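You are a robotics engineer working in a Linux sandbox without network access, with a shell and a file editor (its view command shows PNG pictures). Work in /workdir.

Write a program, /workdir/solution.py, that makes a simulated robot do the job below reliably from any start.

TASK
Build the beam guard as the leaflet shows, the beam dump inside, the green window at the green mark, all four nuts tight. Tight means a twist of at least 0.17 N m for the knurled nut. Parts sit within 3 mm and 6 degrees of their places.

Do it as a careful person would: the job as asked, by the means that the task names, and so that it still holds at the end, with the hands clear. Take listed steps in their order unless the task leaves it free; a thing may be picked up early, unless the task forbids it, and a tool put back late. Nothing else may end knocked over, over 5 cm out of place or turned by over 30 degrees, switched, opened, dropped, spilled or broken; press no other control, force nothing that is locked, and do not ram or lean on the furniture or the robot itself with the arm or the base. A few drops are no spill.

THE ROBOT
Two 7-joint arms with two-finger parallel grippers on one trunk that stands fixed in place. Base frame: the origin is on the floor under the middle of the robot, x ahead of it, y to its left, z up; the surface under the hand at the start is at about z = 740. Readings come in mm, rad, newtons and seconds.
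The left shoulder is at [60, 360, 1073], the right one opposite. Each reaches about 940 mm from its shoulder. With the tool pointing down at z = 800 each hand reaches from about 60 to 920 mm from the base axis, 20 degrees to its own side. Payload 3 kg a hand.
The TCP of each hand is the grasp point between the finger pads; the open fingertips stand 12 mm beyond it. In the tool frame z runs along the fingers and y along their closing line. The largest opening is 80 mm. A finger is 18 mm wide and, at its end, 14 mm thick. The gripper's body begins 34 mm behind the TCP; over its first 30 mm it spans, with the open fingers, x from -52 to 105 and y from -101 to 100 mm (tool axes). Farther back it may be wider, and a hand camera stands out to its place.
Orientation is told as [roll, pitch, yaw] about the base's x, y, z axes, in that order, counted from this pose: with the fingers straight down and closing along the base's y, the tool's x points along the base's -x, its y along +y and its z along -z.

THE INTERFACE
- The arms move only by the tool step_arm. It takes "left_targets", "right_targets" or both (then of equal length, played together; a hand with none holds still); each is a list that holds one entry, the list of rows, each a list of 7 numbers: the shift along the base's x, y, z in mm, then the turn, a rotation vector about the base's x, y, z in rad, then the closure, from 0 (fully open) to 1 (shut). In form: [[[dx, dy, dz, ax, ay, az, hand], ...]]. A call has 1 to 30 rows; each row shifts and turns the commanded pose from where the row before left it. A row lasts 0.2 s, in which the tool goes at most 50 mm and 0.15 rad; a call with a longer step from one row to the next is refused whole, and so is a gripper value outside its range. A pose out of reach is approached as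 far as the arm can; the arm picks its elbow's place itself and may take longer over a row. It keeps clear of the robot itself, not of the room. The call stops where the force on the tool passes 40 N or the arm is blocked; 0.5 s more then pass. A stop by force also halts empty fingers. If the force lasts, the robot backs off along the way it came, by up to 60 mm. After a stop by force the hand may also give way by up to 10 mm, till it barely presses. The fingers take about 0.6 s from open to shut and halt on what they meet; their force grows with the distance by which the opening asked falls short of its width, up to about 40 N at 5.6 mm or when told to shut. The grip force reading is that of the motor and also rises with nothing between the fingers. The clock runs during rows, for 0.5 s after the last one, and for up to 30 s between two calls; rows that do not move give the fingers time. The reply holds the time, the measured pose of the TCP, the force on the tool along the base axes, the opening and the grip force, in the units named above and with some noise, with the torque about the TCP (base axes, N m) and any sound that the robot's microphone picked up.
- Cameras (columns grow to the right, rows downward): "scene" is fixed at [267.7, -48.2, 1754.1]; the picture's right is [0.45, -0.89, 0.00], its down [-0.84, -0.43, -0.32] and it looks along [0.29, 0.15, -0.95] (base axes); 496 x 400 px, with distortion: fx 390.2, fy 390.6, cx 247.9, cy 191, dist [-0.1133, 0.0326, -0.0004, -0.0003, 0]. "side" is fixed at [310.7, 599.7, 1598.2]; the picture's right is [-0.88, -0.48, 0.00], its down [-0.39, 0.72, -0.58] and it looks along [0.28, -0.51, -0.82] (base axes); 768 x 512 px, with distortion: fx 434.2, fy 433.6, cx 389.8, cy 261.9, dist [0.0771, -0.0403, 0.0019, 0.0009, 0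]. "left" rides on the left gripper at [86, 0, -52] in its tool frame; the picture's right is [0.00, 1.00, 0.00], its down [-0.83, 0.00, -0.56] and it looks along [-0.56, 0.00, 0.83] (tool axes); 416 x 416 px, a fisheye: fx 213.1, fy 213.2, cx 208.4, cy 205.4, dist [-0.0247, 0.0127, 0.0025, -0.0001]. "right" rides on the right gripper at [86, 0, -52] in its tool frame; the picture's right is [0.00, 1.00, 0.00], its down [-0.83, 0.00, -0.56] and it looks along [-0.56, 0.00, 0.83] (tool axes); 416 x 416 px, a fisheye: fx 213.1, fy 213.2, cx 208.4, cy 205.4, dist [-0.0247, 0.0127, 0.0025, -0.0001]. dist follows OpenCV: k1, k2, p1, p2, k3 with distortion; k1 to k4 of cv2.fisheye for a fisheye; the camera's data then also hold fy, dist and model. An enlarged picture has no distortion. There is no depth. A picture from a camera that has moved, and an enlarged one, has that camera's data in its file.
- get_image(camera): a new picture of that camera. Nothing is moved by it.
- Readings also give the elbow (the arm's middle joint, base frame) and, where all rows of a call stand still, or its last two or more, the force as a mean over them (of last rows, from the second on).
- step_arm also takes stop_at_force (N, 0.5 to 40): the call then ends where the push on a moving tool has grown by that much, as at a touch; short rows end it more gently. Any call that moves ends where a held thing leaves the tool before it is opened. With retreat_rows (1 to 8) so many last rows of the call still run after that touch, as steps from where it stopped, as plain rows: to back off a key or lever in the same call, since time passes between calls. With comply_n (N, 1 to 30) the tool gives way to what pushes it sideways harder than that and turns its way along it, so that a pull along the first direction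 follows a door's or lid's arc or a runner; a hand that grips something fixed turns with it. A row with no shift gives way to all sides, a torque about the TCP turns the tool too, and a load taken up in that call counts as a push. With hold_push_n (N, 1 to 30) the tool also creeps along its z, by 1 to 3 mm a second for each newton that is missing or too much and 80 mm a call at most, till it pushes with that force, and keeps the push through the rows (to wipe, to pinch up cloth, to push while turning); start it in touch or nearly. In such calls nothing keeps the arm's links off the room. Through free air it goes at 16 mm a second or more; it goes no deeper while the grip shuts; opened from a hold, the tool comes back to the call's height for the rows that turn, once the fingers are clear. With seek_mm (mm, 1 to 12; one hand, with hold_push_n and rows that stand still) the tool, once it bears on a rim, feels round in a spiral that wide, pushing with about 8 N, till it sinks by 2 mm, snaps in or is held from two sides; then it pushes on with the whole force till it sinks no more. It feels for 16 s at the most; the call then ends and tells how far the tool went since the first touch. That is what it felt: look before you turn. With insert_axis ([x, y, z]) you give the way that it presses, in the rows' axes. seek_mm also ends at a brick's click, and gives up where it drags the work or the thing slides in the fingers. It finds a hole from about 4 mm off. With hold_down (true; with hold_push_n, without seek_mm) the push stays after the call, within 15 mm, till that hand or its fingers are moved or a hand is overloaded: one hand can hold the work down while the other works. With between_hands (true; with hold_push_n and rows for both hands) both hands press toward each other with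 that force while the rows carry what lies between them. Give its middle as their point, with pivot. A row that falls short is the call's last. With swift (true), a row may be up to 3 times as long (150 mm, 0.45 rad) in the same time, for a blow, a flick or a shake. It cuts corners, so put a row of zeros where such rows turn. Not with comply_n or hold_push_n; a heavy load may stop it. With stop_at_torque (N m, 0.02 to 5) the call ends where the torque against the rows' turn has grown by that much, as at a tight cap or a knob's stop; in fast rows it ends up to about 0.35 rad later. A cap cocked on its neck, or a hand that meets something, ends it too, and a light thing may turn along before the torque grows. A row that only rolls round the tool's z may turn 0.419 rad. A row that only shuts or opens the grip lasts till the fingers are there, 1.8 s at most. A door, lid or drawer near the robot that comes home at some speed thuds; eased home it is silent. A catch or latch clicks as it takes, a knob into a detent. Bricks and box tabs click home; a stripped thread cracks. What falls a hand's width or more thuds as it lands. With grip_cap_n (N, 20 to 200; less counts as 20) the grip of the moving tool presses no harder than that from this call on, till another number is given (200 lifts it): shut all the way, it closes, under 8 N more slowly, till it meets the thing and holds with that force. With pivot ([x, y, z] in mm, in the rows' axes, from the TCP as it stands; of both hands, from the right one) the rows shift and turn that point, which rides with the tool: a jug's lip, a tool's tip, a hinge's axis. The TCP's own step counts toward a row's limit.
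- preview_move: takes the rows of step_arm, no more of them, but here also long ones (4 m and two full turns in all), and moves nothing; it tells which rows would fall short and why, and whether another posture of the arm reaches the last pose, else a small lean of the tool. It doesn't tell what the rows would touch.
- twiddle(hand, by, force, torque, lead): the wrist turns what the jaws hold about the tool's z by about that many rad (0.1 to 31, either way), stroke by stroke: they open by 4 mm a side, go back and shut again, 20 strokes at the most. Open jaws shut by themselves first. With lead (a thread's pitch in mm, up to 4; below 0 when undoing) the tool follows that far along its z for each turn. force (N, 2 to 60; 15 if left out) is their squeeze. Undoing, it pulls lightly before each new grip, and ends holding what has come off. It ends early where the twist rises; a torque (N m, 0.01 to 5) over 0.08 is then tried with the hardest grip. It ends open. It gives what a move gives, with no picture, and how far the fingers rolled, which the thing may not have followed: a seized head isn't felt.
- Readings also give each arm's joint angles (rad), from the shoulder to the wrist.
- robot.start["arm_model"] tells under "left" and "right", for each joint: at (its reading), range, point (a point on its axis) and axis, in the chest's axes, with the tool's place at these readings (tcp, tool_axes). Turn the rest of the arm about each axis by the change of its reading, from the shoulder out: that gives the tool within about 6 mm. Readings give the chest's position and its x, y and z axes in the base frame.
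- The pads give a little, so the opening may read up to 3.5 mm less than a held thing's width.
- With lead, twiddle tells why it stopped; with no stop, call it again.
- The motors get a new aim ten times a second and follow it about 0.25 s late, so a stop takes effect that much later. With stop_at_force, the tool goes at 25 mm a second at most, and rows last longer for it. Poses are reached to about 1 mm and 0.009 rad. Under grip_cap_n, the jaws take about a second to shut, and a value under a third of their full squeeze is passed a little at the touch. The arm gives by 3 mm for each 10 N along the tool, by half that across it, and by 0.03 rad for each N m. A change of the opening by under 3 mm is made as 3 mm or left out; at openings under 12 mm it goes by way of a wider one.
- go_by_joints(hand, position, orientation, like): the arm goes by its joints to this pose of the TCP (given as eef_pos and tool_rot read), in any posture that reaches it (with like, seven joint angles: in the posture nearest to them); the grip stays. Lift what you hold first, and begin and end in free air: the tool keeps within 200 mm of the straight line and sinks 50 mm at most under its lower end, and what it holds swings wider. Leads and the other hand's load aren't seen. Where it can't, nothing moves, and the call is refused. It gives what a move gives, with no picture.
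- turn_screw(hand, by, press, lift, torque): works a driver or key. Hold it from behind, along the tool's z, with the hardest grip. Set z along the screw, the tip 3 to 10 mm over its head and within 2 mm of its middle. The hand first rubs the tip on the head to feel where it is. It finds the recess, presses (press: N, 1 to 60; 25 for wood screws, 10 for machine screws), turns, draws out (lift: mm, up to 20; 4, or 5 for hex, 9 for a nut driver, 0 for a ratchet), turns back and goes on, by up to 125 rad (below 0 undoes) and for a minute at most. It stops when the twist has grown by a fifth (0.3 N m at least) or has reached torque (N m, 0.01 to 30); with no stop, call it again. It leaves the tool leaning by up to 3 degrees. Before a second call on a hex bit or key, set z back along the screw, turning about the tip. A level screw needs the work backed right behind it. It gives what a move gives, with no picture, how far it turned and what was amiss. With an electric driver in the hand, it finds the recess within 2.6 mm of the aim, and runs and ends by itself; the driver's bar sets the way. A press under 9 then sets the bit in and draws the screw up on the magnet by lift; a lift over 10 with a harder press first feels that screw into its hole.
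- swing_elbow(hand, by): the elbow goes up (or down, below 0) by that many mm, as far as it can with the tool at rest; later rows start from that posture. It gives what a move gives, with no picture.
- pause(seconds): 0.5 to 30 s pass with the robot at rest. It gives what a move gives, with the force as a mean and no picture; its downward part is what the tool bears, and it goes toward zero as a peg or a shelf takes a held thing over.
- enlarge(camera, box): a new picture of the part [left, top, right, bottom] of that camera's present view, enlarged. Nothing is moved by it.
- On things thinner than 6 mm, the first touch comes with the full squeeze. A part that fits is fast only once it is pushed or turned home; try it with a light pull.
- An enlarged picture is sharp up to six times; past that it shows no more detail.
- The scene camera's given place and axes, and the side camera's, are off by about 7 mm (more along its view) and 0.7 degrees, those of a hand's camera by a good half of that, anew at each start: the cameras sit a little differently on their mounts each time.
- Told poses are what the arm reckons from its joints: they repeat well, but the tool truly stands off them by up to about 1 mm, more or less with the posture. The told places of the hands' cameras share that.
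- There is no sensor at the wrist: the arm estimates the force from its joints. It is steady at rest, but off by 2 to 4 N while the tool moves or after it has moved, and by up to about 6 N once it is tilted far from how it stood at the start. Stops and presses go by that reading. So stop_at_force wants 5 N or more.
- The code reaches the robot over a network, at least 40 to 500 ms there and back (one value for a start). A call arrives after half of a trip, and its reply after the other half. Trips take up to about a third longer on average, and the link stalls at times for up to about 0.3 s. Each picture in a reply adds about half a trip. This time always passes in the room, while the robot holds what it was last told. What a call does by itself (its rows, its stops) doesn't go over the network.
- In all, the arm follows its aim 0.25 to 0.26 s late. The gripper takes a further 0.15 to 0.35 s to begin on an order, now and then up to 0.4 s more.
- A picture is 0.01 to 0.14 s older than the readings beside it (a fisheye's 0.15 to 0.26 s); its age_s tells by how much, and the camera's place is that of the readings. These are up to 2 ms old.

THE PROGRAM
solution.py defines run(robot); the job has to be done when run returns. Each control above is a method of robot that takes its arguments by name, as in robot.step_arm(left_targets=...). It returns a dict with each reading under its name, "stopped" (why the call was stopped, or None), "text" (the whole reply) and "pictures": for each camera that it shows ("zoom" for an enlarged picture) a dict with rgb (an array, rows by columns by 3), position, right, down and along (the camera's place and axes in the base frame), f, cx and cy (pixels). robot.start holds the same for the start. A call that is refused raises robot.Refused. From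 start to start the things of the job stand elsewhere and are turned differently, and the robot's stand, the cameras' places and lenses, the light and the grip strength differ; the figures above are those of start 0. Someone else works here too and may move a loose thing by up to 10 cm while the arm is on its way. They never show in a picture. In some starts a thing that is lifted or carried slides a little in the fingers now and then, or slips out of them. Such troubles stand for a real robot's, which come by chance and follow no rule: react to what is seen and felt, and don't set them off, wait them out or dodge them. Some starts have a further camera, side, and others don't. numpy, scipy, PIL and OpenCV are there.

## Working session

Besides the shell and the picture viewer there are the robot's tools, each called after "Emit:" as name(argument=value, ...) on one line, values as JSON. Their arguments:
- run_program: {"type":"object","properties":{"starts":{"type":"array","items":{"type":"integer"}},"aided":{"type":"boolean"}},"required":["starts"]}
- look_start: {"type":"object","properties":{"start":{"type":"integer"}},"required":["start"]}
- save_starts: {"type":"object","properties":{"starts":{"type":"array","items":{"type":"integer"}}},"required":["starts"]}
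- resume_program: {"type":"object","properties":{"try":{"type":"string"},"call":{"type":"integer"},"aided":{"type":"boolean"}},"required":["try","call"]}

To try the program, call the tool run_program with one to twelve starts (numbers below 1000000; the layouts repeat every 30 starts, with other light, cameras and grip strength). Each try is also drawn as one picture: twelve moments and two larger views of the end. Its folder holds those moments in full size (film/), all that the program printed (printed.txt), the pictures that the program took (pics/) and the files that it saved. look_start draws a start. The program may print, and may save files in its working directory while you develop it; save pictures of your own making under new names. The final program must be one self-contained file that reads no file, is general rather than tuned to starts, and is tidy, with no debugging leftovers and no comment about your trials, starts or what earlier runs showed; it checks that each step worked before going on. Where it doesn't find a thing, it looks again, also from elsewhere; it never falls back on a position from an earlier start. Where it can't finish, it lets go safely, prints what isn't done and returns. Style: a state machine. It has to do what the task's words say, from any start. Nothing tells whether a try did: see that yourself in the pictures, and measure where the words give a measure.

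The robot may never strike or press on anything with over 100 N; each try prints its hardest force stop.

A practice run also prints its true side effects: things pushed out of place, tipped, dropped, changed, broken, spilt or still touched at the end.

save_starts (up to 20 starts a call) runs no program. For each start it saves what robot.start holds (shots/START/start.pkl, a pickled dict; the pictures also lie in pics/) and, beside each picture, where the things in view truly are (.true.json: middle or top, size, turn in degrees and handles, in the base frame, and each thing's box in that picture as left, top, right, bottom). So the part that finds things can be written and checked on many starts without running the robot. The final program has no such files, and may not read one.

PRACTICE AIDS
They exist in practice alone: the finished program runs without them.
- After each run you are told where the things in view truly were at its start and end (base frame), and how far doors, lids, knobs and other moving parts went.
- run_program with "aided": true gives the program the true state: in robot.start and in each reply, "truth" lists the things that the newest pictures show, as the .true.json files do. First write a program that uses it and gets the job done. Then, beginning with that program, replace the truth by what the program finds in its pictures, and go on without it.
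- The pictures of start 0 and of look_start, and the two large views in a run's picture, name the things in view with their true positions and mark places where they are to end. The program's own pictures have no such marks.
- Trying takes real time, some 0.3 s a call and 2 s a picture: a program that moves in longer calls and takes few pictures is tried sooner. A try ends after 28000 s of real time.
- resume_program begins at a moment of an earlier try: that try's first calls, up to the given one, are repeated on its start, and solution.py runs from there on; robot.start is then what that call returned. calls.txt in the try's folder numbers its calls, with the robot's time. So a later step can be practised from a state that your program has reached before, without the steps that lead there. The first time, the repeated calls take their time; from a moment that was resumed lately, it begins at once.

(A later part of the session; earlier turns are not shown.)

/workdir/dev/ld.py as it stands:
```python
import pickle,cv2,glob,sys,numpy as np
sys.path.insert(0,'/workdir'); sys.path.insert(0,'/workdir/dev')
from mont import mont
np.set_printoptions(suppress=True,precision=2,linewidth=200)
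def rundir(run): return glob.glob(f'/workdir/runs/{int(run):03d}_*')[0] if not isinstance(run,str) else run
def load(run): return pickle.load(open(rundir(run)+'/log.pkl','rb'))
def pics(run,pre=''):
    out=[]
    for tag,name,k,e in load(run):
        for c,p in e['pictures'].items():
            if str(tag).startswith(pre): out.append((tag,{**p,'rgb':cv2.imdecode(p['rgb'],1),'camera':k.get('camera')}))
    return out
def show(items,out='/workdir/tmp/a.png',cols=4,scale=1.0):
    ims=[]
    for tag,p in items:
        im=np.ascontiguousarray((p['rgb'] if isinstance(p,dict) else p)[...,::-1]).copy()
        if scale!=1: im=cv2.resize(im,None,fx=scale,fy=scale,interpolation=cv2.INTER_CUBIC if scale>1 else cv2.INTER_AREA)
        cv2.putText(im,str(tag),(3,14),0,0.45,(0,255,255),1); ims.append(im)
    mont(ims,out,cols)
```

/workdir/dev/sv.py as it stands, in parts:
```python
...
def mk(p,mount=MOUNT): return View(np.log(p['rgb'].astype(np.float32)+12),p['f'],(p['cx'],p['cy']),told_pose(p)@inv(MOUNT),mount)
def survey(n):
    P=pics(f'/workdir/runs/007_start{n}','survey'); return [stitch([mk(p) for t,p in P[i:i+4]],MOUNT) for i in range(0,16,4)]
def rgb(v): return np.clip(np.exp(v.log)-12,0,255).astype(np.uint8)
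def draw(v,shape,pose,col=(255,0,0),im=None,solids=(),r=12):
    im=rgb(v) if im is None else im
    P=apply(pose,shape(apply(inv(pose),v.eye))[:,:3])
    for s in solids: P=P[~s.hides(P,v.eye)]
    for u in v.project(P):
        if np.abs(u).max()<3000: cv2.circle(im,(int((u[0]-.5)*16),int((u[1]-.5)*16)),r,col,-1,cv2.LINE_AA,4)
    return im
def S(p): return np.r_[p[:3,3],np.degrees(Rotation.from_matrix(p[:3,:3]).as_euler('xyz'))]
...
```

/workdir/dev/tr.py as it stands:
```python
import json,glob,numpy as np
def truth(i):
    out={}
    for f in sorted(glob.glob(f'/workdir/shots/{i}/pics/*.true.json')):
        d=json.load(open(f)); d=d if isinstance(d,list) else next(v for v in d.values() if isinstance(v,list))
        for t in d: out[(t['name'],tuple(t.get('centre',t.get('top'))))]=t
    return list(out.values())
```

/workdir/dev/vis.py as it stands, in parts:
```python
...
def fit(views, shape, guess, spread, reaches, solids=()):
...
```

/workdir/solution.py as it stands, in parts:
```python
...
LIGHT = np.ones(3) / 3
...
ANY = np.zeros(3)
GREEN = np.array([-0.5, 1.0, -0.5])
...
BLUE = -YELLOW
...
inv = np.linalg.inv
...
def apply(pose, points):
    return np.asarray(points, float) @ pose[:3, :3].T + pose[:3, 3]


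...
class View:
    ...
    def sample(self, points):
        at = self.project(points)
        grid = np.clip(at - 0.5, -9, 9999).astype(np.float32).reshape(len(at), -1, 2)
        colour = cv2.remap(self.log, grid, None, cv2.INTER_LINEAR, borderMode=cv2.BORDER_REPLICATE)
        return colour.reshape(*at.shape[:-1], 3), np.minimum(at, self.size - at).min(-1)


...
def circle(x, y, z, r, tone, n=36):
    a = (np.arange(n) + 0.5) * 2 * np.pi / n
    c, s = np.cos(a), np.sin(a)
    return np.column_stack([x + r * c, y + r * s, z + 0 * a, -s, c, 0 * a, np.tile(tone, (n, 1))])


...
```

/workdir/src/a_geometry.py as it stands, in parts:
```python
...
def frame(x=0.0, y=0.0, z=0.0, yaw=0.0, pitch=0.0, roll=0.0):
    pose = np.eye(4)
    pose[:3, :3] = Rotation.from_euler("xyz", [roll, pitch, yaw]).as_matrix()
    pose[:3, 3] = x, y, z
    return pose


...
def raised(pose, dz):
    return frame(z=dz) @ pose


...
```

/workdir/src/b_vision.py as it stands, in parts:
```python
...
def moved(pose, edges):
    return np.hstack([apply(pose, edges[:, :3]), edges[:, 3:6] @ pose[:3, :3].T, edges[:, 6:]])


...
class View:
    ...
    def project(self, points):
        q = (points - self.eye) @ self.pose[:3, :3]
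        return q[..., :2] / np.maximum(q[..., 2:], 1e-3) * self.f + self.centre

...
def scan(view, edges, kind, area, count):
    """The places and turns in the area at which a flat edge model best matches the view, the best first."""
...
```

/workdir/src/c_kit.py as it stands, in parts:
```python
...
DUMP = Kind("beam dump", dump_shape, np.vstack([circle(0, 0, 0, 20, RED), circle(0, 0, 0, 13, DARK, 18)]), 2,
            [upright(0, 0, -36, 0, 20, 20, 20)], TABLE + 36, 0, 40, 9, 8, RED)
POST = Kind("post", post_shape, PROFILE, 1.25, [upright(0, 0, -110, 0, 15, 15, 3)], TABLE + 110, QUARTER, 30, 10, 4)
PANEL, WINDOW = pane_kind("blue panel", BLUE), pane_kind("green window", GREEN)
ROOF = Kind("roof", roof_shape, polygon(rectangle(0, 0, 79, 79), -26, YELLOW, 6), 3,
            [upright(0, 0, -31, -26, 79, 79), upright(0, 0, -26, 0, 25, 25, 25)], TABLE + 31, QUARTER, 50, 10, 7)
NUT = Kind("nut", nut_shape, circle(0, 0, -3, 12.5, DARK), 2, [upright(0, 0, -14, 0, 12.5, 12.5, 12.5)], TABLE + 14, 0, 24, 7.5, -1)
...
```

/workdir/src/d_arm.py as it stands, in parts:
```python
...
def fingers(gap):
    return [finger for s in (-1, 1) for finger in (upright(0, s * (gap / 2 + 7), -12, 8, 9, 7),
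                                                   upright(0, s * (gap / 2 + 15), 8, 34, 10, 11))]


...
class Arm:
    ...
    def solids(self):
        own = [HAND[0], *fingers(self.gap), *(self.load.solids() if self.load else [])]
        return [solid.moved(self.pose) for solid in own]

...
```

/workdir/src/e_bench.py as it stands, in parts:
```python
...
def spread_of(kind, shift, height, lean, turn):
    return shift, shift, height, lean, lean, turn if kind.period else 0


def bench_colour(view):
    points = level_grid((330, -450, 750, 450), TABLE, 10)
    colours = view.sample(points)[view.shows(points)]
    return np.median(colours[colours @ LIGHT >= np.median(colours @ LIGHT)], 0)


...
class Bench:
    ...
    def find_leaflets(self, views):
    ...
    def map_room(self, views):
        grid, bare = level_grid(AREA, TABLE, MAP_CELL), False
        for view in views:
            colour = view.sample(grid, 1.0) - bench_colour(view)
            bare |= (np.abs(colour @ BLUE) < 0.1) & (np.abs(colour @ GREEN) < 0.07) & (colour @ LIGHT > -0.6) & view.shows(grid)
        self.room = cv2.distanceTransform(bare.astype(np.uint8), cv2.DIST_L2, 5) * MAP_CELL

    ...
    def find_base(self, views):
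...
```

```bash
cd /workdir; cat dev/arm0.py dev/p1.py; ls runs; ls runs/009_start0; ls shots/0/pics; cat shots/0/pics/*scene*.true.json | head -c 3000
```

```text
import pickle
np.set_printoptions(suppress=True,precision=2,linewidth=200)
class Rec:
    def __init__(s,robot):
        s.robot=robot; s.start=robot.start; s.Refused=robot.Refused; s.log=[]; s.tag=None; s.truth=robot.start.get('truth'); s.n=0
    def __getattr__(s,name):
        def call(**k):
            d=getattr(s.robot,name)(**k); s.n+=1
            if d.get('truth'): s.truth=d['truth']
            e={a:b for a,b in d.items() if a!='pictures'}
            e['pictures']={c:{**p,'rgb':cv2.imencode('.png',p['rgb'])[1]} for c,p in d.get('pictures',{}).items()}
            s.log.append((s.tag,name,k,e)); return d
        return call
    def save(s): pickle.dump(s.log,open('log.pkl','wb'))
LENS={'f':213.1,'fy':213.2,'cx':208.4,'cy':205.4,'dist':[-0.0247, 0.0127, 0.0025, -0.0001],'model':'fisheye','rgb':np.zeros((416,416,3),np.uint8)}
class Arm:
    def __init__(s,robot,side):
        s.robot,s.side=robot,side; s.mount=MOUNT; s.closure=0.0; s.offset=np.zeros(3); s.lens=View(LENS,np.eye(4)); s.read(robot.start); s.aim=s.pose.copy()
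    def read(s,d):
        s.d=d; s.pose=frame(*(d[s.side+'_eef_pos']+s.offset),*d[s.side+'_tool_rot'][::-1]); s.force=np.array(d[s.side+'_ft_force']); s.gap=d[s.side+'_finger_gap']
    def go(s,goal=None,step=40,turn=0.14,gap=None,rest=0,yaw=None,**k):
        goal=s.aim if goal is None else goal
        if gap is not None: s.closure=float(np.clip(1-gap/80,0,1))
        dp=goal[:3,3]-s.aim[:3,3]; rv=Rotation.from_matrix(goal[:3,:3]@s.aim[:3,:3].T).as_rotvec()
        n=int(max(1,np.ceil(np.linalg.norm(dp)/step),np.ceil(np.linalg.norm(rv)/turn)))
        rows=[[*map(float,dp/n),*map(float,rv/n),s.closure]]*n+[[0]*6+[s.closure]]*rest
        while rows:
            d=s.robot.step_arm(**{s.side+'_targets':[rows[:30]]},**k); s.read(d); rows=rows[30:]
            if d['stopped']: break
        e=untwist(inv(goal)@s.pose)
        s.aim=s.pose.copy() if d['stopped'] or np.linalg.norm(e[:3])>3 or k.keys()&{'comply_n','hold_push_n'} else goal@twist(e*0.2)
        return d
    def window(s,lo,hi,tag=None):
        s.robot.tag=tag
        u=s.lens.project(np.stack([*np.meshgrid(np.linspace(lo[0],hi[0],5),np.linspace(lo[1],hi[1],5)),np.ones((5,5))],-1))
        b=np.clip(np.round([u[:,0,0].max(),u[0,:,1].max(),u[:,-1,0].min(),u[-1,:,1].min()]),0,416)
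        p=s.robot.enlarge(camera=s.side,box=[int(x) for x in b])['pictures']['zoom']; s.robot.tag=None
        hand=told_pose(p)@inv(MOUNT); de=0.3*(hand-s.pose)[:3,3]; s.offset=s.offset+de; s.pose[:3,3]+=de; s.aim[:3,3]+=de
        v=View(p,hand@s.mount); v.hand=hand; s.robot.log[-1][3]['mount']=s.mount; return v
    def zoom(s,P,tag=None):
        q=apply(inv(s.pose@s.mount),P); n=q[:,:2]/np.maximum(q[:,2:],1)
        return s.window(np.clip(n.min(0),-1.3,0.9),np.clip(n.max(0),-0.9,1.3),tag)
    def raw(s,tag=None):
        s.robot.tag=tag; s.robot.get_image(camera=s.side); s.robot.tag=None
def calibrate(views,base,prior=(3,3,3,.006,.006,.006)):
    fix=np.eye(4)
    for reach in (8,5,3,1.5,1,0.7):
        rows=[]
        for v in views:
            v.pose=v.hand@MOUNT@fix
            model=base_shape(apply(inv(base),v.eye)); edges=moved(base,model)
            side,off,w,seen,pixel=find_edges(v,edges,reach)
            n=side@base[:3,:3]; m=side@v.pose[:3,:3]
            rows.append(np.column_stack([n,np.cross(model[:,:3],n),-m,-np.cross(apply(inv(v.pose),edges[:,:3]),m),off,w,pixel])[seen])
        rows=np.vstack(rows); J=rows[:,:12]; off,w,pixel=rows[:,12:].T
        s=solve(J,off,w,np.maximum(reach/3,.7*pixel),np.r_[np.zeros(6),untwist(fix)],np.array([50,50,0,0,0,1,*prior]))
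        base=base@twist(s[:6]); fix=fix@twist(s[6:])
    return MOUNT@fix,base,np.mean(w*(np.abs(J@s-off)<np.maximum(.4,pixel)))
def up(p,dz): return frame(z=dz)@p
def at(p,z): return up(p,z-p[2,3])
def near(p,yaw,period): return p@frame(yaw=np.round((yaw-yaw_of(p))/period)*period)
def S(p): return np.r_[p[:3,3],np.degrees(Rotation.from_matrix(p[:3,:3]).as_euler('xyz'))]
def run(robot):
    robot=Rec(robot)
    try: main(robot)
    finally: robot.save()
def main(robot):
    T=list(robot.truth); get=lambda n,i,z:(lambda t:frame(*t['centre'][:2],z,np.radians(t['yaw'])))([t for t in T if t['name']==n][i])
    L=Arm(robot,'left'); A=Arm(robot,'right'); Q=np.pi/2
    base=get('guard base',0,754); B={}
    def park(a): a.go(at(a.aim,1060)); a.go(frame(400,480 if a is L else -480,1080,yaw_of(a.aim)/2))
    def rep(a,d,t): print(robot.n,t,d['time_s'],str(d['stopped'])[:16],S(a.pose),a.force,d[a.side+'_wrist_torque'],a.gap,d[a.side+'_grasp_force'],[l for l in d['text'].split('\n') if not l.startswith(('left_','right_','time','stopped','chest','left j','right j'))])
    park(A)
    for a,s in((L,1),(A,-1)):
        vs=[]
        for yaw,dy in((0,60),(0,-60),(-s*1.6,0),(-s*3.0,0),(-s*1.6,0)):
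            a.go(frame(*base[:2,3],990,yaw)@frame(50,dy),rest=3); vs.append(a.zoom(apply(base,corners([92,92,0])),'cal'))
        a.mount,B[a],sup=calibrate(vs,base); print(a.side,(a.mount-MOUNT)[:3,3],S(B[a]),sup); a.go(frame(500,s*100,1050)); park(a)
    def pick(a,g,shape,half,depth,gap,name,hover=70,spread=(5,5,2,0,0,.1)):
        a.go(at(a.aim,1000)); a.go(at(g,1000),gap=gap); a.go(up(g,hover),rest=3)
        v=a.zoom(apply(g,corners(half)),'pick '+name); p,s=fit([v],shape,g,spread,(2,1.5,1,.7,.5)); print(name,S(p),s)
        h=up(p,-depth); a.go(up(h,25)); rep(a,a.go(h,stop_at_force=8),'down'); rep(a,a.go(gap=0,rest=2),'shut')
        held=inv(a.pose)@p; a.go(up(a.aim,30),step=10); a.go(at(a.aim,1010),rest=2); rep(a,a.d,'lifted'); a.raw('held raw '+name); return held
    def see_base(a,name):
        v=a.zoom(apply(B[a],corners([92,92,0])),'base '+name); p,s=fit([v],base_shape,B[a],(5,5,2,0,0,.1),(2,1.5,1,.7)); print('base',S(p),s)
    def insert(a,goal,start,name,gap):
        a.go(at(goal,a.aim[2,3])); a.go(up(goal,start+5),rest=2); a.raw('over raw '+name); a.window((-.35,-.25),(.35,.55),'over '+name)
        for dx,dy in((0,0),(0,.6),(0,-.6),(.8,0),(-.8,0)):
            g=goal@frame(dx,dy); a.go(up(g,start+3),rest=1)
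            d=a.go(up(g,max(start-10,1.5)),step=2,stop_at_force=6); rep(a,d,'enter')
            if not d['stopped']: break
        else: raise SystemExit
        d=a.go(up(g,-3),step=5,stop_at_force=10); rep(a,d,'seat'); print('above goal',a.pose[2,3]-goal[2,3]); a.raw('seated raw '+name)
        if a.pose[2,3]-goal[2,3]>8: raise SystemExit
        a.go(gap=gap,rest=3); a.go(at(a.aim,1000),rest=2); see_base(a,name)
    held=pick(L,get('beam dump',0,776)@frame(yaw=np.radians(107)),lambda e:DUMP_TOP,(26,26,0),8,62,'dump',hover=110,spread=(5,5,2,0,0,0))
    L.window((-.4,.0),(.4,.8),'held dump')
    insert(L,near(up(B[L],30),0,Q)@inv(held),6,'dump',62)
    for i,a,k in((3,L,0),(0,A,1),(1,A,3),(2,A,2)):
        if i==0: park(L)
        held=pick(a,near(get('slotted post',i,850),0,Q),lambda e:POST_TOP,(22,22,0),4,52,f'post{i}')
        a.window((-.35,-.15),(.35,.55),f'held post{i}')
        insert(a,near(B[a]@frame(*RODS[[1,0,2,3][k]],104),0,Q)@inv(held),131,f'post{i}',52)
    for nm,i,k in(('guard panel',0,2),('guard panel',1,1),('guard panel',2,3),('laser window',0,0)):
        tone=BLUE if k else GREEN
        held=pick(A,near(get(nm,i,850),Q,np.pi),lambda e:block(53,2.5,104,e,tone,3,True),(60,20,0),3,22,f'panel{k}',hover=110)
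        A.window((-.35,-.6),(.35,.7),f'held panel{k}')
        insert(A,near(B[A]@frame(yaw=k*Q)@frame(0,-62,104),0.8,np.pi)@inv(held),104,f'panel{k}',22)
    park(A)
    held=pick(L,near(get('guard roof',0,771),0,Q),roof_shape,(85,85,0),8,70,'roof',hover=150)
    L.window((-1.2,-1.1),(1.2,.8),'held roof')
    insert(L,near(up(B[L],104+31),0,Q)@inv(held),21,'roof',70)
    g=get('knurled nut',0,754); held=pick(L,frame(*g[:3,3]),nut_shape,(18,18,5),-1,45,'nut',spread=(5,5,2,0,0,0))
    L.window((-.25,.2),(.25,.7),'held nut')
    goal=near(B[L]@frame(*RODS[2],125+14),0,Q)@inv(held)
    L.go(at(goal,1000)); L.go(up(goal,6),rest=2); L.window((-.3,.05),(.3,.65),'over nut'); print(S(goal))
    rep(L,L.go(up(goal,-10),step=1,stop_at_force=6),'nut down');L.window((-.3,.05),(.3,.65),'on nut')
003_start0
004_start0
005_start0
006_start0
007_start11
007_start12
007_start15
007_start17
007_start2
007_start23
007_start26
007_start5
007_start7
007_start9
008_start0
009_start0
010_start0
011_start0
012_start0
013_start0
calls.txt
film
film.png
log.pkl
pics
printed.txt
solution.py
000_left.json
000_left.png
000_left.true.json
000_right.json
000_right.png
000_right.true.json
000_scene.json
000_scene.png
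000_scene.true.json
000_side.json
000_side.png
000_side.true.json
{"time_s": 0.0, "things": [{"name": "guard base", "centre": [590.0, 39.0, 809.0], "size": [176.0, 176.0, 139.0], "yaw": -87.0, "tilt": 0, "foot_top_z": [740.0, 879.0], "box": [235, 153, 321, 246]}, {"name": "beam dump", "centre": [663.0, 267.0, 758.0], "size": [40.0, 40.0, 36.0], "yaw": -107.0, "tilt": 0, "foot_top_z": [740.0, 776.0], "box": [209, 134, 224, 154]}, {"name": "guard panel", "centre": [660.0, -135.0, 798.0], "size": [106.0, 5.0, 104.0], "yaw": -90.0, "tilt": 0, "foot_top_z": [746.0, 850.0], "box": [331, 186, 379, 216]}, {"name": "guard panel", "centre": [534.0, -135.0, 798.0], "size": [106.0, 5.0, 104.0], "yaw": -90.0, "tilt": 0, "foot_top_z": [746.0, 850.0], "box": [312, 231, 359, 260]}, {"name": "guard panel", "centre": [618.0, -135.0, 798.0], "size": [106.0, 5.0, 104.0], "yaw": -90.0, "tilt": 0, "foot_top_z": [746.0, 850.0], "box": [324, 201, 373, 230]}, {"name": "laser window", "centre": [576.0, -135.0, 798.0], "size": [106.0, 5.0, 104.0], "yaw": -90.0, "tilt": 0, "foot_top_z": [746.0, 850.0], "box": [319, 216, 366, 245]}, {"name": "slotted post", "centre": [633.0, -252.0, 795.0], "size": [30.0, 30.0, 110.0], "yaw": -58.0, "tilt": 0, "foot_top_z": [740.0, 850.0], "box": [379, 221, 407, 243]}, {"name": "slotted post", "centre": [390.0, -141.0, 795.0], "size": [30.0, 30.0, 110.0], "yaw": -40.0, "tilt": 0, "foot_top_z": [740.0, 850.0], "box": [301, 291, 324, 310]}, {"name": "slotted post", "centre": [455.0, -65.0, 795.0], "size": [30.0, 30.0, 110.0], "yaw": 148.0, "tilt": 0, "foot_top_z": [740.0, 850.0], "box": [284, 251, 305, 274]}, {"name": "slotted post", "centre": [751.0, 254.0, 795.0], "size": [30.0, 30.0, 110.0], "yaw": -40.0, "tilt": 0, "foot_top_z": [740.0, 850.0], "box": [227, 98, 242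, 130]}, {"name": "guard roof", "centre": [416.0, 331.0, 755.0], "size": [158.0, 158.0, 31.0], "yaw": 18.0, "tilt": 0, "foot_top_z": [740.0, 771.0], "box": [117, 180, 187, 245]}, {"name": "knurled nut", "centre": [337.0, 162.0, 747.0], "size": [25.0, 25.0, 14.0], "yaw": -78.0, "tilt": 0, "foot_top_z": [740.0, 754.0], "box": [187, 261, 197, 271]}, {"name": "knurled nut", "centre": [445.0, 121.0, 755.0], "size": [25.0, 25.0, 14.0], "yaw": -97.0, "tilt": 0, "foot_top_z": [748.0, 762.0], "box": [220, 230, 231, 240]}, {"name": "knurled nut", "centre": [363.0, 37.0, 747.0], "size": [25.0, 25.0, 14.0], "yaw": 69.0, "tilt": 0, "foot_top_z": [740.0, 754.0], "box": [235, 275, 245, 285]}, {"name": "knurled nut", "centre": [368.0, -51.0, 747.0], "size": [25.0, 25.0, 14.0], "yaw": 153.0, "tilt": 0, "foot_top_z": [740.0, 754.0], "box": [267, 289, 277, 300]}, {"name": "end stop", "centre": [567.0, -330.0, 767.0], "size": [180.0, 14.0, 38.0], "yaw": 0.0, "tilt": 0, "foot_top_z": [748.0, 786.0], "box": [391, 245, 419, 306]}]}
```

View /workdir/start0/pics/000_side.png

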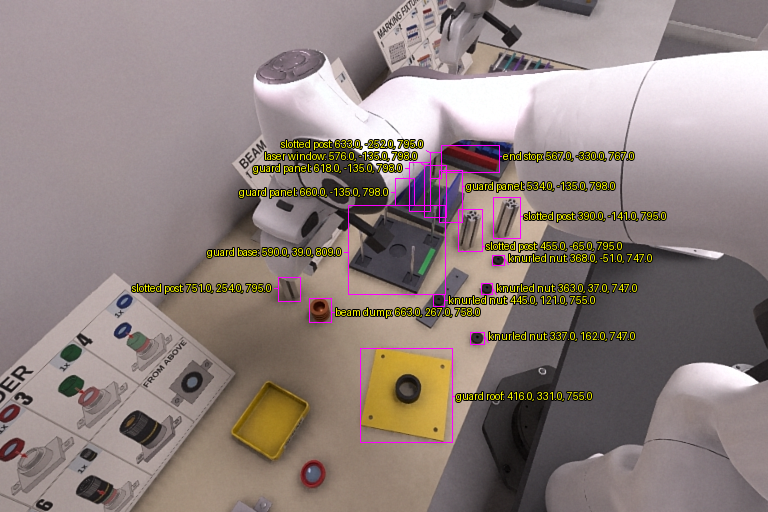

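```bash
cd /workdir/dev; cat > t10.py <<'E'
from sv import *
out=[]
for n in map(int,sys.argv[1:]):
    V=survey(n); T=truth(n); B=Bench(); t0=time.time()
    B.find_leaflets(V); B.find_base(V); B.map_room(V)
    C=np.array([t['centre'] for t in T if t['name']=='knurled nut'])
    kind=NUT; solids, outline = B.solids(), moved(frame(z=kind.top), kind.outline)
    for iv,v in enumerate(V):
        for g,sc in scan(v, outline, kind, AREA, 10):
            p,s=fit([v],nut_shape,raised(g,kind.top),spread_of(kind,10,5,0,0),(6,4,2.5,1.5),solids)
            d=norm(C[:,:2]-p[:2,3],axis=1).min()
            if s>0.45 or d<20:
                u=v.project(p[:3,3]); im=cv2.getRectSubPix(rgb(v),(60,60),tuple(map(float,u)))
                out.append((d<20,(f'{n} {sc:.2f} {s:.2f}',cv2.resize(im,None,fx=2,fy=2,interpolation=cv2.INTER_CUBIC))))
print(len(out))
show([o for t,o in out if not t],cols=12)
show([o for t,o in out if t],out='/workdir/tmp/b.png',cols=12)
E
python3 t10.py 2 5 7 9 11 17
```

```text
71
```

View /workdir/tmp/a.png

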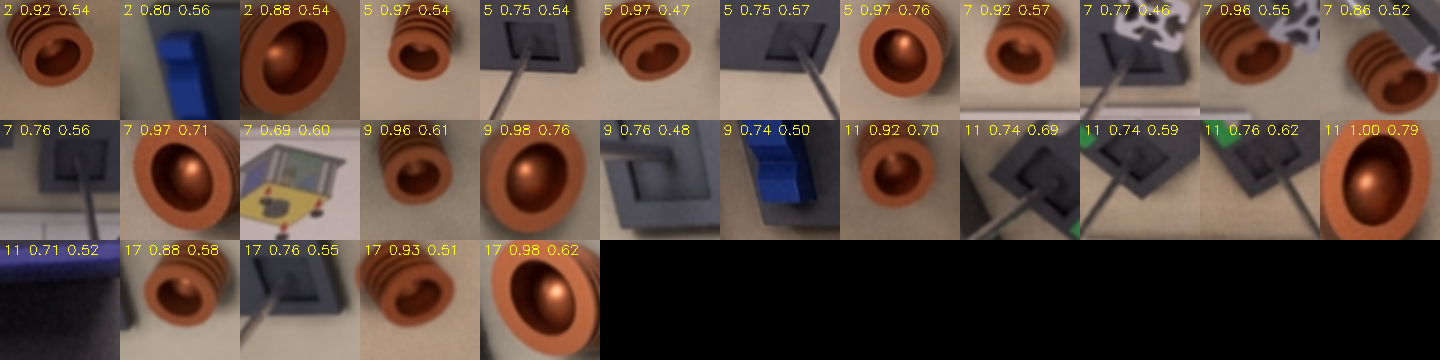

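View /workdir/tmp/b.png

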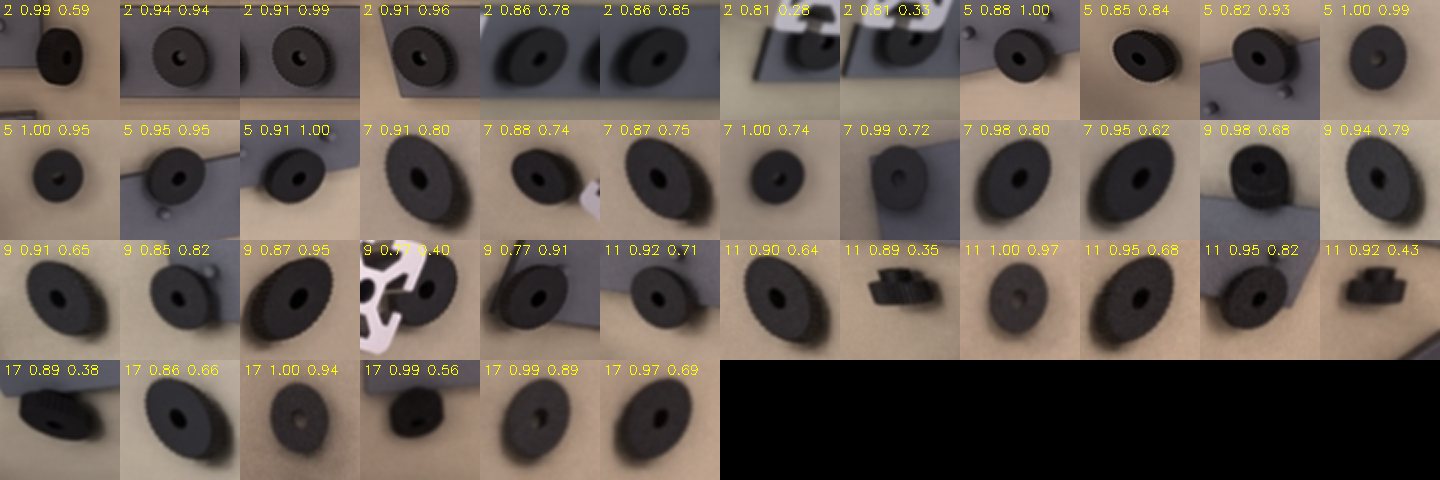

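```bash
cd /workdir/dev; cat > t11.py <<'E'
from sv import *
ring=circle(0,0,-5,7,ANY,12)[:,:3]
for n in map(int,sys.argv[1:]):
    V=survey(n); T=truth(n); B=Bench()
    C=np.array([t['centre'] for t in T if t['name']=='knurled nut'])
    kind=NUT; outline = moved(frame(z=kind.top), kind.outline); tr=[];fa=[]
    for iv,v in enumerate(V):
        bc=bench_colour(v)
        for g,sc in scan(v, outline, kind, AREA, 10):
            if sc<0.65: continue
            d=norm(C[:,:2]-g[:2,3],axis=1).min()
            c=np.median(v.sample(apply(raised(g,kind.top),ring)[None])[0],0)-bc
            (tr if d<20 else fa).append(f'{sc:.2f}:{c@LIGHT:.1f},{c@BLUE:.2f},{c@GREEN:.2f}')
    print(n,'T',*tr); print('  F',*fa)
E
python3 t11.py 2 7 9 11 17 26; sed -n '/^def main/,$p' ../runs/007_start2/solution.py
cat > t12.py <<'E'
from sv import *
L=load(9); out=[]
K={'dump':DUMP,'post':POST,'pane':PANEL,'roof':ROOF,'nut':NUT}
for tag,name,k,e in L:
    if name=='enlarge' and str(tag).startswith(('held','over')):
        p=e['pictures']['zoom']; p={**p,'rgb':cv2.imdecode(p['rgb'],1)}; v=mk(p,e['mount']); nm=tag.split()[1]; kind=WINDOW if nm=='panel0' else K[nm[:4]]
        g=v.hand@frame(z=kind.depth if kind is not ROOF else 8); sol=[s.moved(v.hand) for s in [HAND[0],*fingers(kind.width)]]
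        q,s=fit([v],kind.shape,g,(2,.5,4,.005,.05,.01 if kind.period else 0),(4,2.5,1.5,1,.7,.5),sol)
        print(tag,S(inv(g)@q),round(s,2)); 
        if tag.startswith('held') and nm in('dump','post0','panel2','panel0','roof','nut') or tag in('over post1','over nut'): out.append((tag,draw(v,kind.shape,q,solids=sol)))
show(out,cols=4,scale=.9)
E
python3 t12.py
```

```text
2 T 0.99:-1.5,0.10,-0.04 0.94:-1.0,0.20,-0.06 0.91:-1.0,0.20,-0.06 0.91:-1.0,0.20,-0.06 0.86:-1.3,0.18,-0.06 0.86:-1.4,0.18,-0.06 0.81:-0.9,0.06,-0.03 0.81:-1.1,0.20,-0.06
  F 0.92:-1.5,-0.74,-0.19 0.92:-1.0,0.14,-0.04 0.82:-1.0,-0.58,-0.06 0.77:-1.1,-0.13,-0.00 0.75:-0.2,0.11,-0.03 0.74:-0.6,0.01,-0.01 0.92:-0.8,-0.27,-0.09 0.88:-1.5,0.16,-0.06 0.86:-0.9,0.16,-0.03 0.82:-1.5,0.16,-0.06 0.80:-1.2,1.07,-0.13 0.78:-0.7,0.41,-0.10 0.88:-1.7,-0.75,-0.25 0.83:-1.0,0.68,-0.27 0.79:-0.7,-0.30,0.13 0.76:-0.8,0.23,-0.06 0.71:-0.9,0.11,-0.03 0.67:-0.7,-0.78,0.30 0.67:-0.7,0.15,-0.05 0.65:-0.7,-0.02,0.47 0.80:-0.9,0.23,-0.08 0.76:-1.3,0.93,-0.15 0.76:-0.9,-0.21,0.11 0.76:-1.2,1.12,-0.23 0.75:-1.2,1.14,-0.17 0.74:-1.1,1.19,-0.15 0.73:-0.9,0.17,-0.04 0.71:-1.3,0.64,-0.27 0.71:-1.5,0.33,-0.12 0.70:-0.8,0.43,-0.17
7 T 0.91:-1.0,0.19,-0.06 0.88:-1.3,0.19,-0.07 0.87:-1.1,0.18,-0.05 1.00:-1.2,0.18,-0.06 0.99:-1.0,0.19,-0.06 0.98:-1.0,0.18,-0.06 0.95:-1.1,0.18,-0.06
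  F 0.92:-1.5,-0.77,-0.14 0.92:-0.9,0.16,-0.05 0.87:-0.7,-0.00,-0.02 0.80:-1.0,-0.18,0.09 0.78:-0.9,-0.60,-0.06 0.77:-1.0,0.25,-0.07 0.75:-0.7,-0.00,-0.02 0.96:-1.3,-0.76,-0.13 0.91:-0.9,-0.26,-0.09 0.86:-1.2,-0.78,-0.03 0.85:-0.8,0.15,-0.04 0.77:-1.1,-0.04,0.04 0.76:-1.0,0.21,-0.07 0.97:-1.3,-0.75,-0.15 0.84:-0.9,0.24,-0.06 0.76:-1.1,-0.01,-0.04 0.74:-0.7,-0.03,-0.01 0.72:-0.9,0.56,-0.24 0.71:-0.6,0.17,-0.05 0.69:-0.5,0.12,-0.01 0.69:-0.4,0.15,0.03 0.67:-1.0,0.70,-0.28 0.65:-1.0,-0.01,-0.02 0.87:-0.9,-0.20,-0.13 0.82:-1.4,-0.79,-0.15 0.81:-0.9,-0.02,0.48 0.77:-0.9,0.24,-0.08 0.77:-0.8,-0.54,-0.07 0.77:-0.8,0.60,-0.24 0.76:-0.9,-0.42,0.04 0.71:-0.9,0.08,0.15 0.69:-0.9,0.23,-0.07 0.69:-0.6,-0.00,-0.02
9 T 0.98:-1.4,0.17,-0.07 0.94:-0.8,0.19,-0.05 0.91:-1.0,0.18,-0.06 0.85:-1.0,0.20,-0.06 0.87:-1.1,0.20,-0.06 0.77:-0.9,0.13,-0.04 0.77:-1.2,0.11,-0.04
  F 0.97:-0.8,0.16,-0.04 0.96:-1.7,-0.77,-0.23 0.85:-1.1,-0.61,-0.01 0.83:-1.6,-0.10,0.03 0.81:-1.1,-0.12,0.03 0.77:-0.5,-0.13,0.04 0.84:-1.3,0.19,-0.08 0.84:-0.4,0.01,-0.02 0.84:-0.9,0.13,-0.02 0.80:-1.5,0.17,-0.06 0.78:-0.6,0.22,-0.08 0.76:-0.6,0.19,-0.34 0.76:0.0,0.12,-0.03 0.98:-1.4,-0.77,-0.14 0.94:-1.1,0.64,-0.27 0.82:-0.7,-0.02,0.45 0.81:-0.6,-0.60,0.14 0.77:-0.6,0.16,-0.03 0.76:-0.8,-0.32,0.15 0.76:-0.9,0.23,-0.06 0.73:-0.8,0.11,0.14 0.73:-0.4,-0.04,-0.00 0.68:-1.2,0.67,-0.31 0.76:-0.7,0.12,-0.03 0.74:-1.3,0.28,-0.11 0.74:-1.2,1.20,-0.15 0.74:-0.7,-0.49,0.23 0.73:-1.2,1.17,-0.20 0.73:-1.5,0.30,-0.11 0.71:-0.2,-0.20,0.05 0.69:-1.4,0.66,-0.13 0.68:-0.6,0.01,-0.02 0.68:-0.7,-0.02,0.44
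11 T 0.92:-1.0,0.19,-0.06 0.90:-0.9,0.20,-0.06 0.89:-1.3,0.11,-0.05 1.00:-0.9,0.18,-0.05 0.95:-1.0,0.19,-0.07 0.95:-1.1,0.19,-0.08 0.92:-1.2,0.07,-0.04
  F 0.94:-0.9,0.15,-0.05 0.92:-1.6,-0.84,-0.22 0.78:-1.2,-0.07,0.01 0.77:-0.8,-0.29,-0.09 0.74:-1.0,0.25,-0.09 0.74:-1.0,0.26,-0.07 0.74:-1.1,0.15,-0.05 0.87:-0.9,0.15,-0.05 0.80:-0.6,0.21,-0.06 0.80:-0.1,0.11,-0.03 0.77:-1.0,0.02,-0.02 0.77:-0.8,-0.27,-0.10 0.76:-0.8,0.23,-0.08 1.00:-1.3,-0.83,-0.12 0.92:-1.0,0.66,-0.27 0.79:-0.7,-0.37,0.15 0.75:-0.7,-0.00,0.42 0.73:-0.3,0.16,-0.03 0.73:-0.9,0.11,0.14 0.73:-0.6,-0.63,0.17 0.73:-1.0,0.20,-0.06 0.72:-0.6,-0.02,-0.01 0.68:-0.4,-1.09,0.46 0.73:-0.1,0.04,-0.01 0.72:-0.9,0.13,-0.06 0.72:-0.4,0.17,-0.04 0.71:-1.6,0.30,-0.10 0.71:-0.8,0.08,0.16 0.70:-1.5,0.39,-0.15 0.70:-1.4,0.57,-0.16 0.70:-1.1,0.29,-0.06 0.68:-1.1,0.29,-0.09 0.68:-0.9,0.23,-0.07
17 T 0.89:-1.6,0.15,-0.05 0.86:-1.2,0.13,-0.05 1.00:-1.0,0.20,-0.06 0.99:-1.6,0.16,-0.06 0.99:-0.9,0.18,-0.05 0.97:-1.0,0.19,-0.07
  F 0.95:-1.0,0.17,-0.04 0.88:-1.5,-0.72,-0.14 0.81:-0.9,-0.52,-0.05 0.79:-1.4,-0.03,-0.01 0.79:-0.9,-0.30,0.14 0.78:-0.2,0.12,-0.04 0.76:-1.1,0.26,-0.08 0.76:-0.2,0.12,-0.04 0.93:-1.4,-0.76,-0.15 0.90:-0.9,-0.26,-0.11 0.83:-0.8,0.15,-0.05 0.82:-0.6,-0.00,-0.01 0.81:-1.8,0.02,-0.02 0.81:-1.0,-0.71,-0.04 0.98:-1.2,-0.73,-0.13 0.82:-0.8,-0.04,-0.03 0.79:-0.9,-0.41,0.18 0.79:-1.0,0.69,-0.29 0.74:-1.4,-0.42,0.15 0.73:-0.7,-0.04,-0.00 0.73:-0.8,0.18,-0.05 0.72:-0.4,0.14,0.02 0.72:-0.8,0.24,-0.06 0.85:-0.8,-0.51,-0.08 0.82:-1.3,-0.76,-0.14 0.76:-1.1,-0.04,0.51 0.76:-0.8,0.26,-0.09 0.74:-1.2,-0.11,-0.35 0.74:-1.1,-0.36,0.04 0.74:-1.0,0.61,-0.27 0.72:-0.6,0.16,-0.04 0.72:-1.6,0.33,-0.15 0.70:-0.6,-0.01,-0.01
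26 T 0.97:-0.7,0.21,-0.06 0.86:-1.4,0.09,-0.03 0.82:-1.3,0.17,-0.06 1.00:-1.1,0.18,-0.06 1.00:-1.0,0.19,-0.06 0.99:-1.2,0.17,-0.05
  F 0.92:-1.5,-0.71,-0.17 0.90:-0.9,0.18,-0.06 0.79:-1.0,-0.58,-0.08 0.79:-1.0,-0.22,0.10 0.75:-1.0,-0.16,-0.42 0.75:-1.0,0.28,-0.09 0.75:-0.4,0.13,-0.06 0.97:-1.4,-0.85,-0.14 0.92:-1.0,0.14,-0.04 0.88:-0.8,-0.27,-0.10 0.87:-1.3,0.12,0.61 0.82:-1.2,0.49,0.53 0.79:-1.2,0.03,-0.00 0.76:-1.2,0.78,-0.15 0.99:-1.2,-0.69,-0.16 0.77:-0.7,0.30,-0.10 0.74:-1.5,-0.04,-0.03 0.74:-0.8,0.23,-0.08 0.72:-1.1,-0.35,0.20 0.72:-0.3,0.18,0.01 0.71:-1.0,0.72,-0.31 0.70:-0.8,-0.36,0.17 0.66:-1.0,0.76,-0.32 0.66:-0.8,0.28,-0.10 0.82:-0.9,0.25,-0.07 0.79:-0.6,0.17,-0.03 0.75:-0.8,-0.11,0.05 0.73:-0.9,-0.15,0.01 0.73:-1.4,-0.24,-0.51 0.72:-0.8,0.64,-0.27 0.71:-1.3,-0.23,-0.53 0.70:-0.8,0.24,-0.07 0.70:-0.6,0.24,-0.07 0.68:-0.8,-0.04,0.49
def main(robot):
    L=Arm(robot,'left'); A=Arm(robot,'right')
    L.go([L.p[0],L.p[1],1130]); A.go([A.p[0],A.p[1],1130])
    L.go([436,190,1130],DOWN); A.go([436,-240,1130],DOWN)
    for x in (436,680):
        for arm in (L,A): arm.go([x,arm.p[1],1130],rest=2)
        for arm in (L,A):
            arm.raw(f'raw {arm.side} {x}')
            for j,y in enumerate((-1.2,-0.6)):
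                for i,xx in enumerate((-0.95,-0.05)):
                    arm.window((xx,y),(xx+1,y+1),f'survey {arm.side} {x} {j} {i}')
    L.go([350,560,1100]); A.go([350,-560,1100],rest=2)
    robot.tag='scene'; robot.get_image(camera='scene')
held dump [ 0.7   0.14  0.09  0.   -0.27 -0.  ] 0.92
over dump [-0.36  0.05  0.85 -0.02 -0.67  0.  ] 0.95
held post3 [ 0.11  0.14 -0.3  -0.08 -0.13 -0.02] 0.86
over post3 [ 0.08  0.14 -0.27 -0.07  0.13 -0.03] 0.95
held post0 [ 0.98  0.07 -0.55 -0.01 -0.2   0.09] 0.88
over post0 [ 1.1   0.09 -4.18 -0.1   0.33  0.09] 0.95
held post1 [ 1.36  0.11 -3.73 -0.1   0.03  0.07] 0.91
over post1 [ 1.27  0.13 -3.69 -0.2   0.38  0.04] 0.95
held post2 [ 0.15  0.09 -0.67  0.17 -0.04  0.02] 0.95
over post2 [ 0.48  0.12 -0.87  0.15  0.16  0.03] 0.91
held panel2 [ 0.29  0.03  0.99 -0.06  0.35  0.19] 0.67
over panel2 [ 1.11 -0.04 -0.04 -0.09  0.12 -0.17] 0.76
held panel1 [ 0.18 -0.04  1.04 -0.07  0.57  0.16] 0.82
over panel1 [ 0.58 -0.05  0.02 -0.11 -0.66 -0.04] 0.85
held panel3 [0.63 0.02 1.45 0.06 0.86 0.16] 0.69
over panel3 [ 0.51 -0.01  1.08 -0.05 -0.23  0.08] 0.84
held panel0 [-0.35 -0.15 -1.73  0.19  0.09  0.21] 0.67
over panel0 [ 0.07 -0.14  0.14 -0.04 -0.92  0.19] 0.55
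held roof [-0.04  0.1  -1.03  0.07  0.17 -0.02] 0.75
over roof [-0.18  0.08 -0.26  0.01  0.57  0.  ] 0.58
held nut [ 0.06  0.13 -0.91  0.01  1.06  0.  ] 0.8
over nut [ 0.26  0.11 -0.97  0.01  1.11  0.  ] 0.81
```

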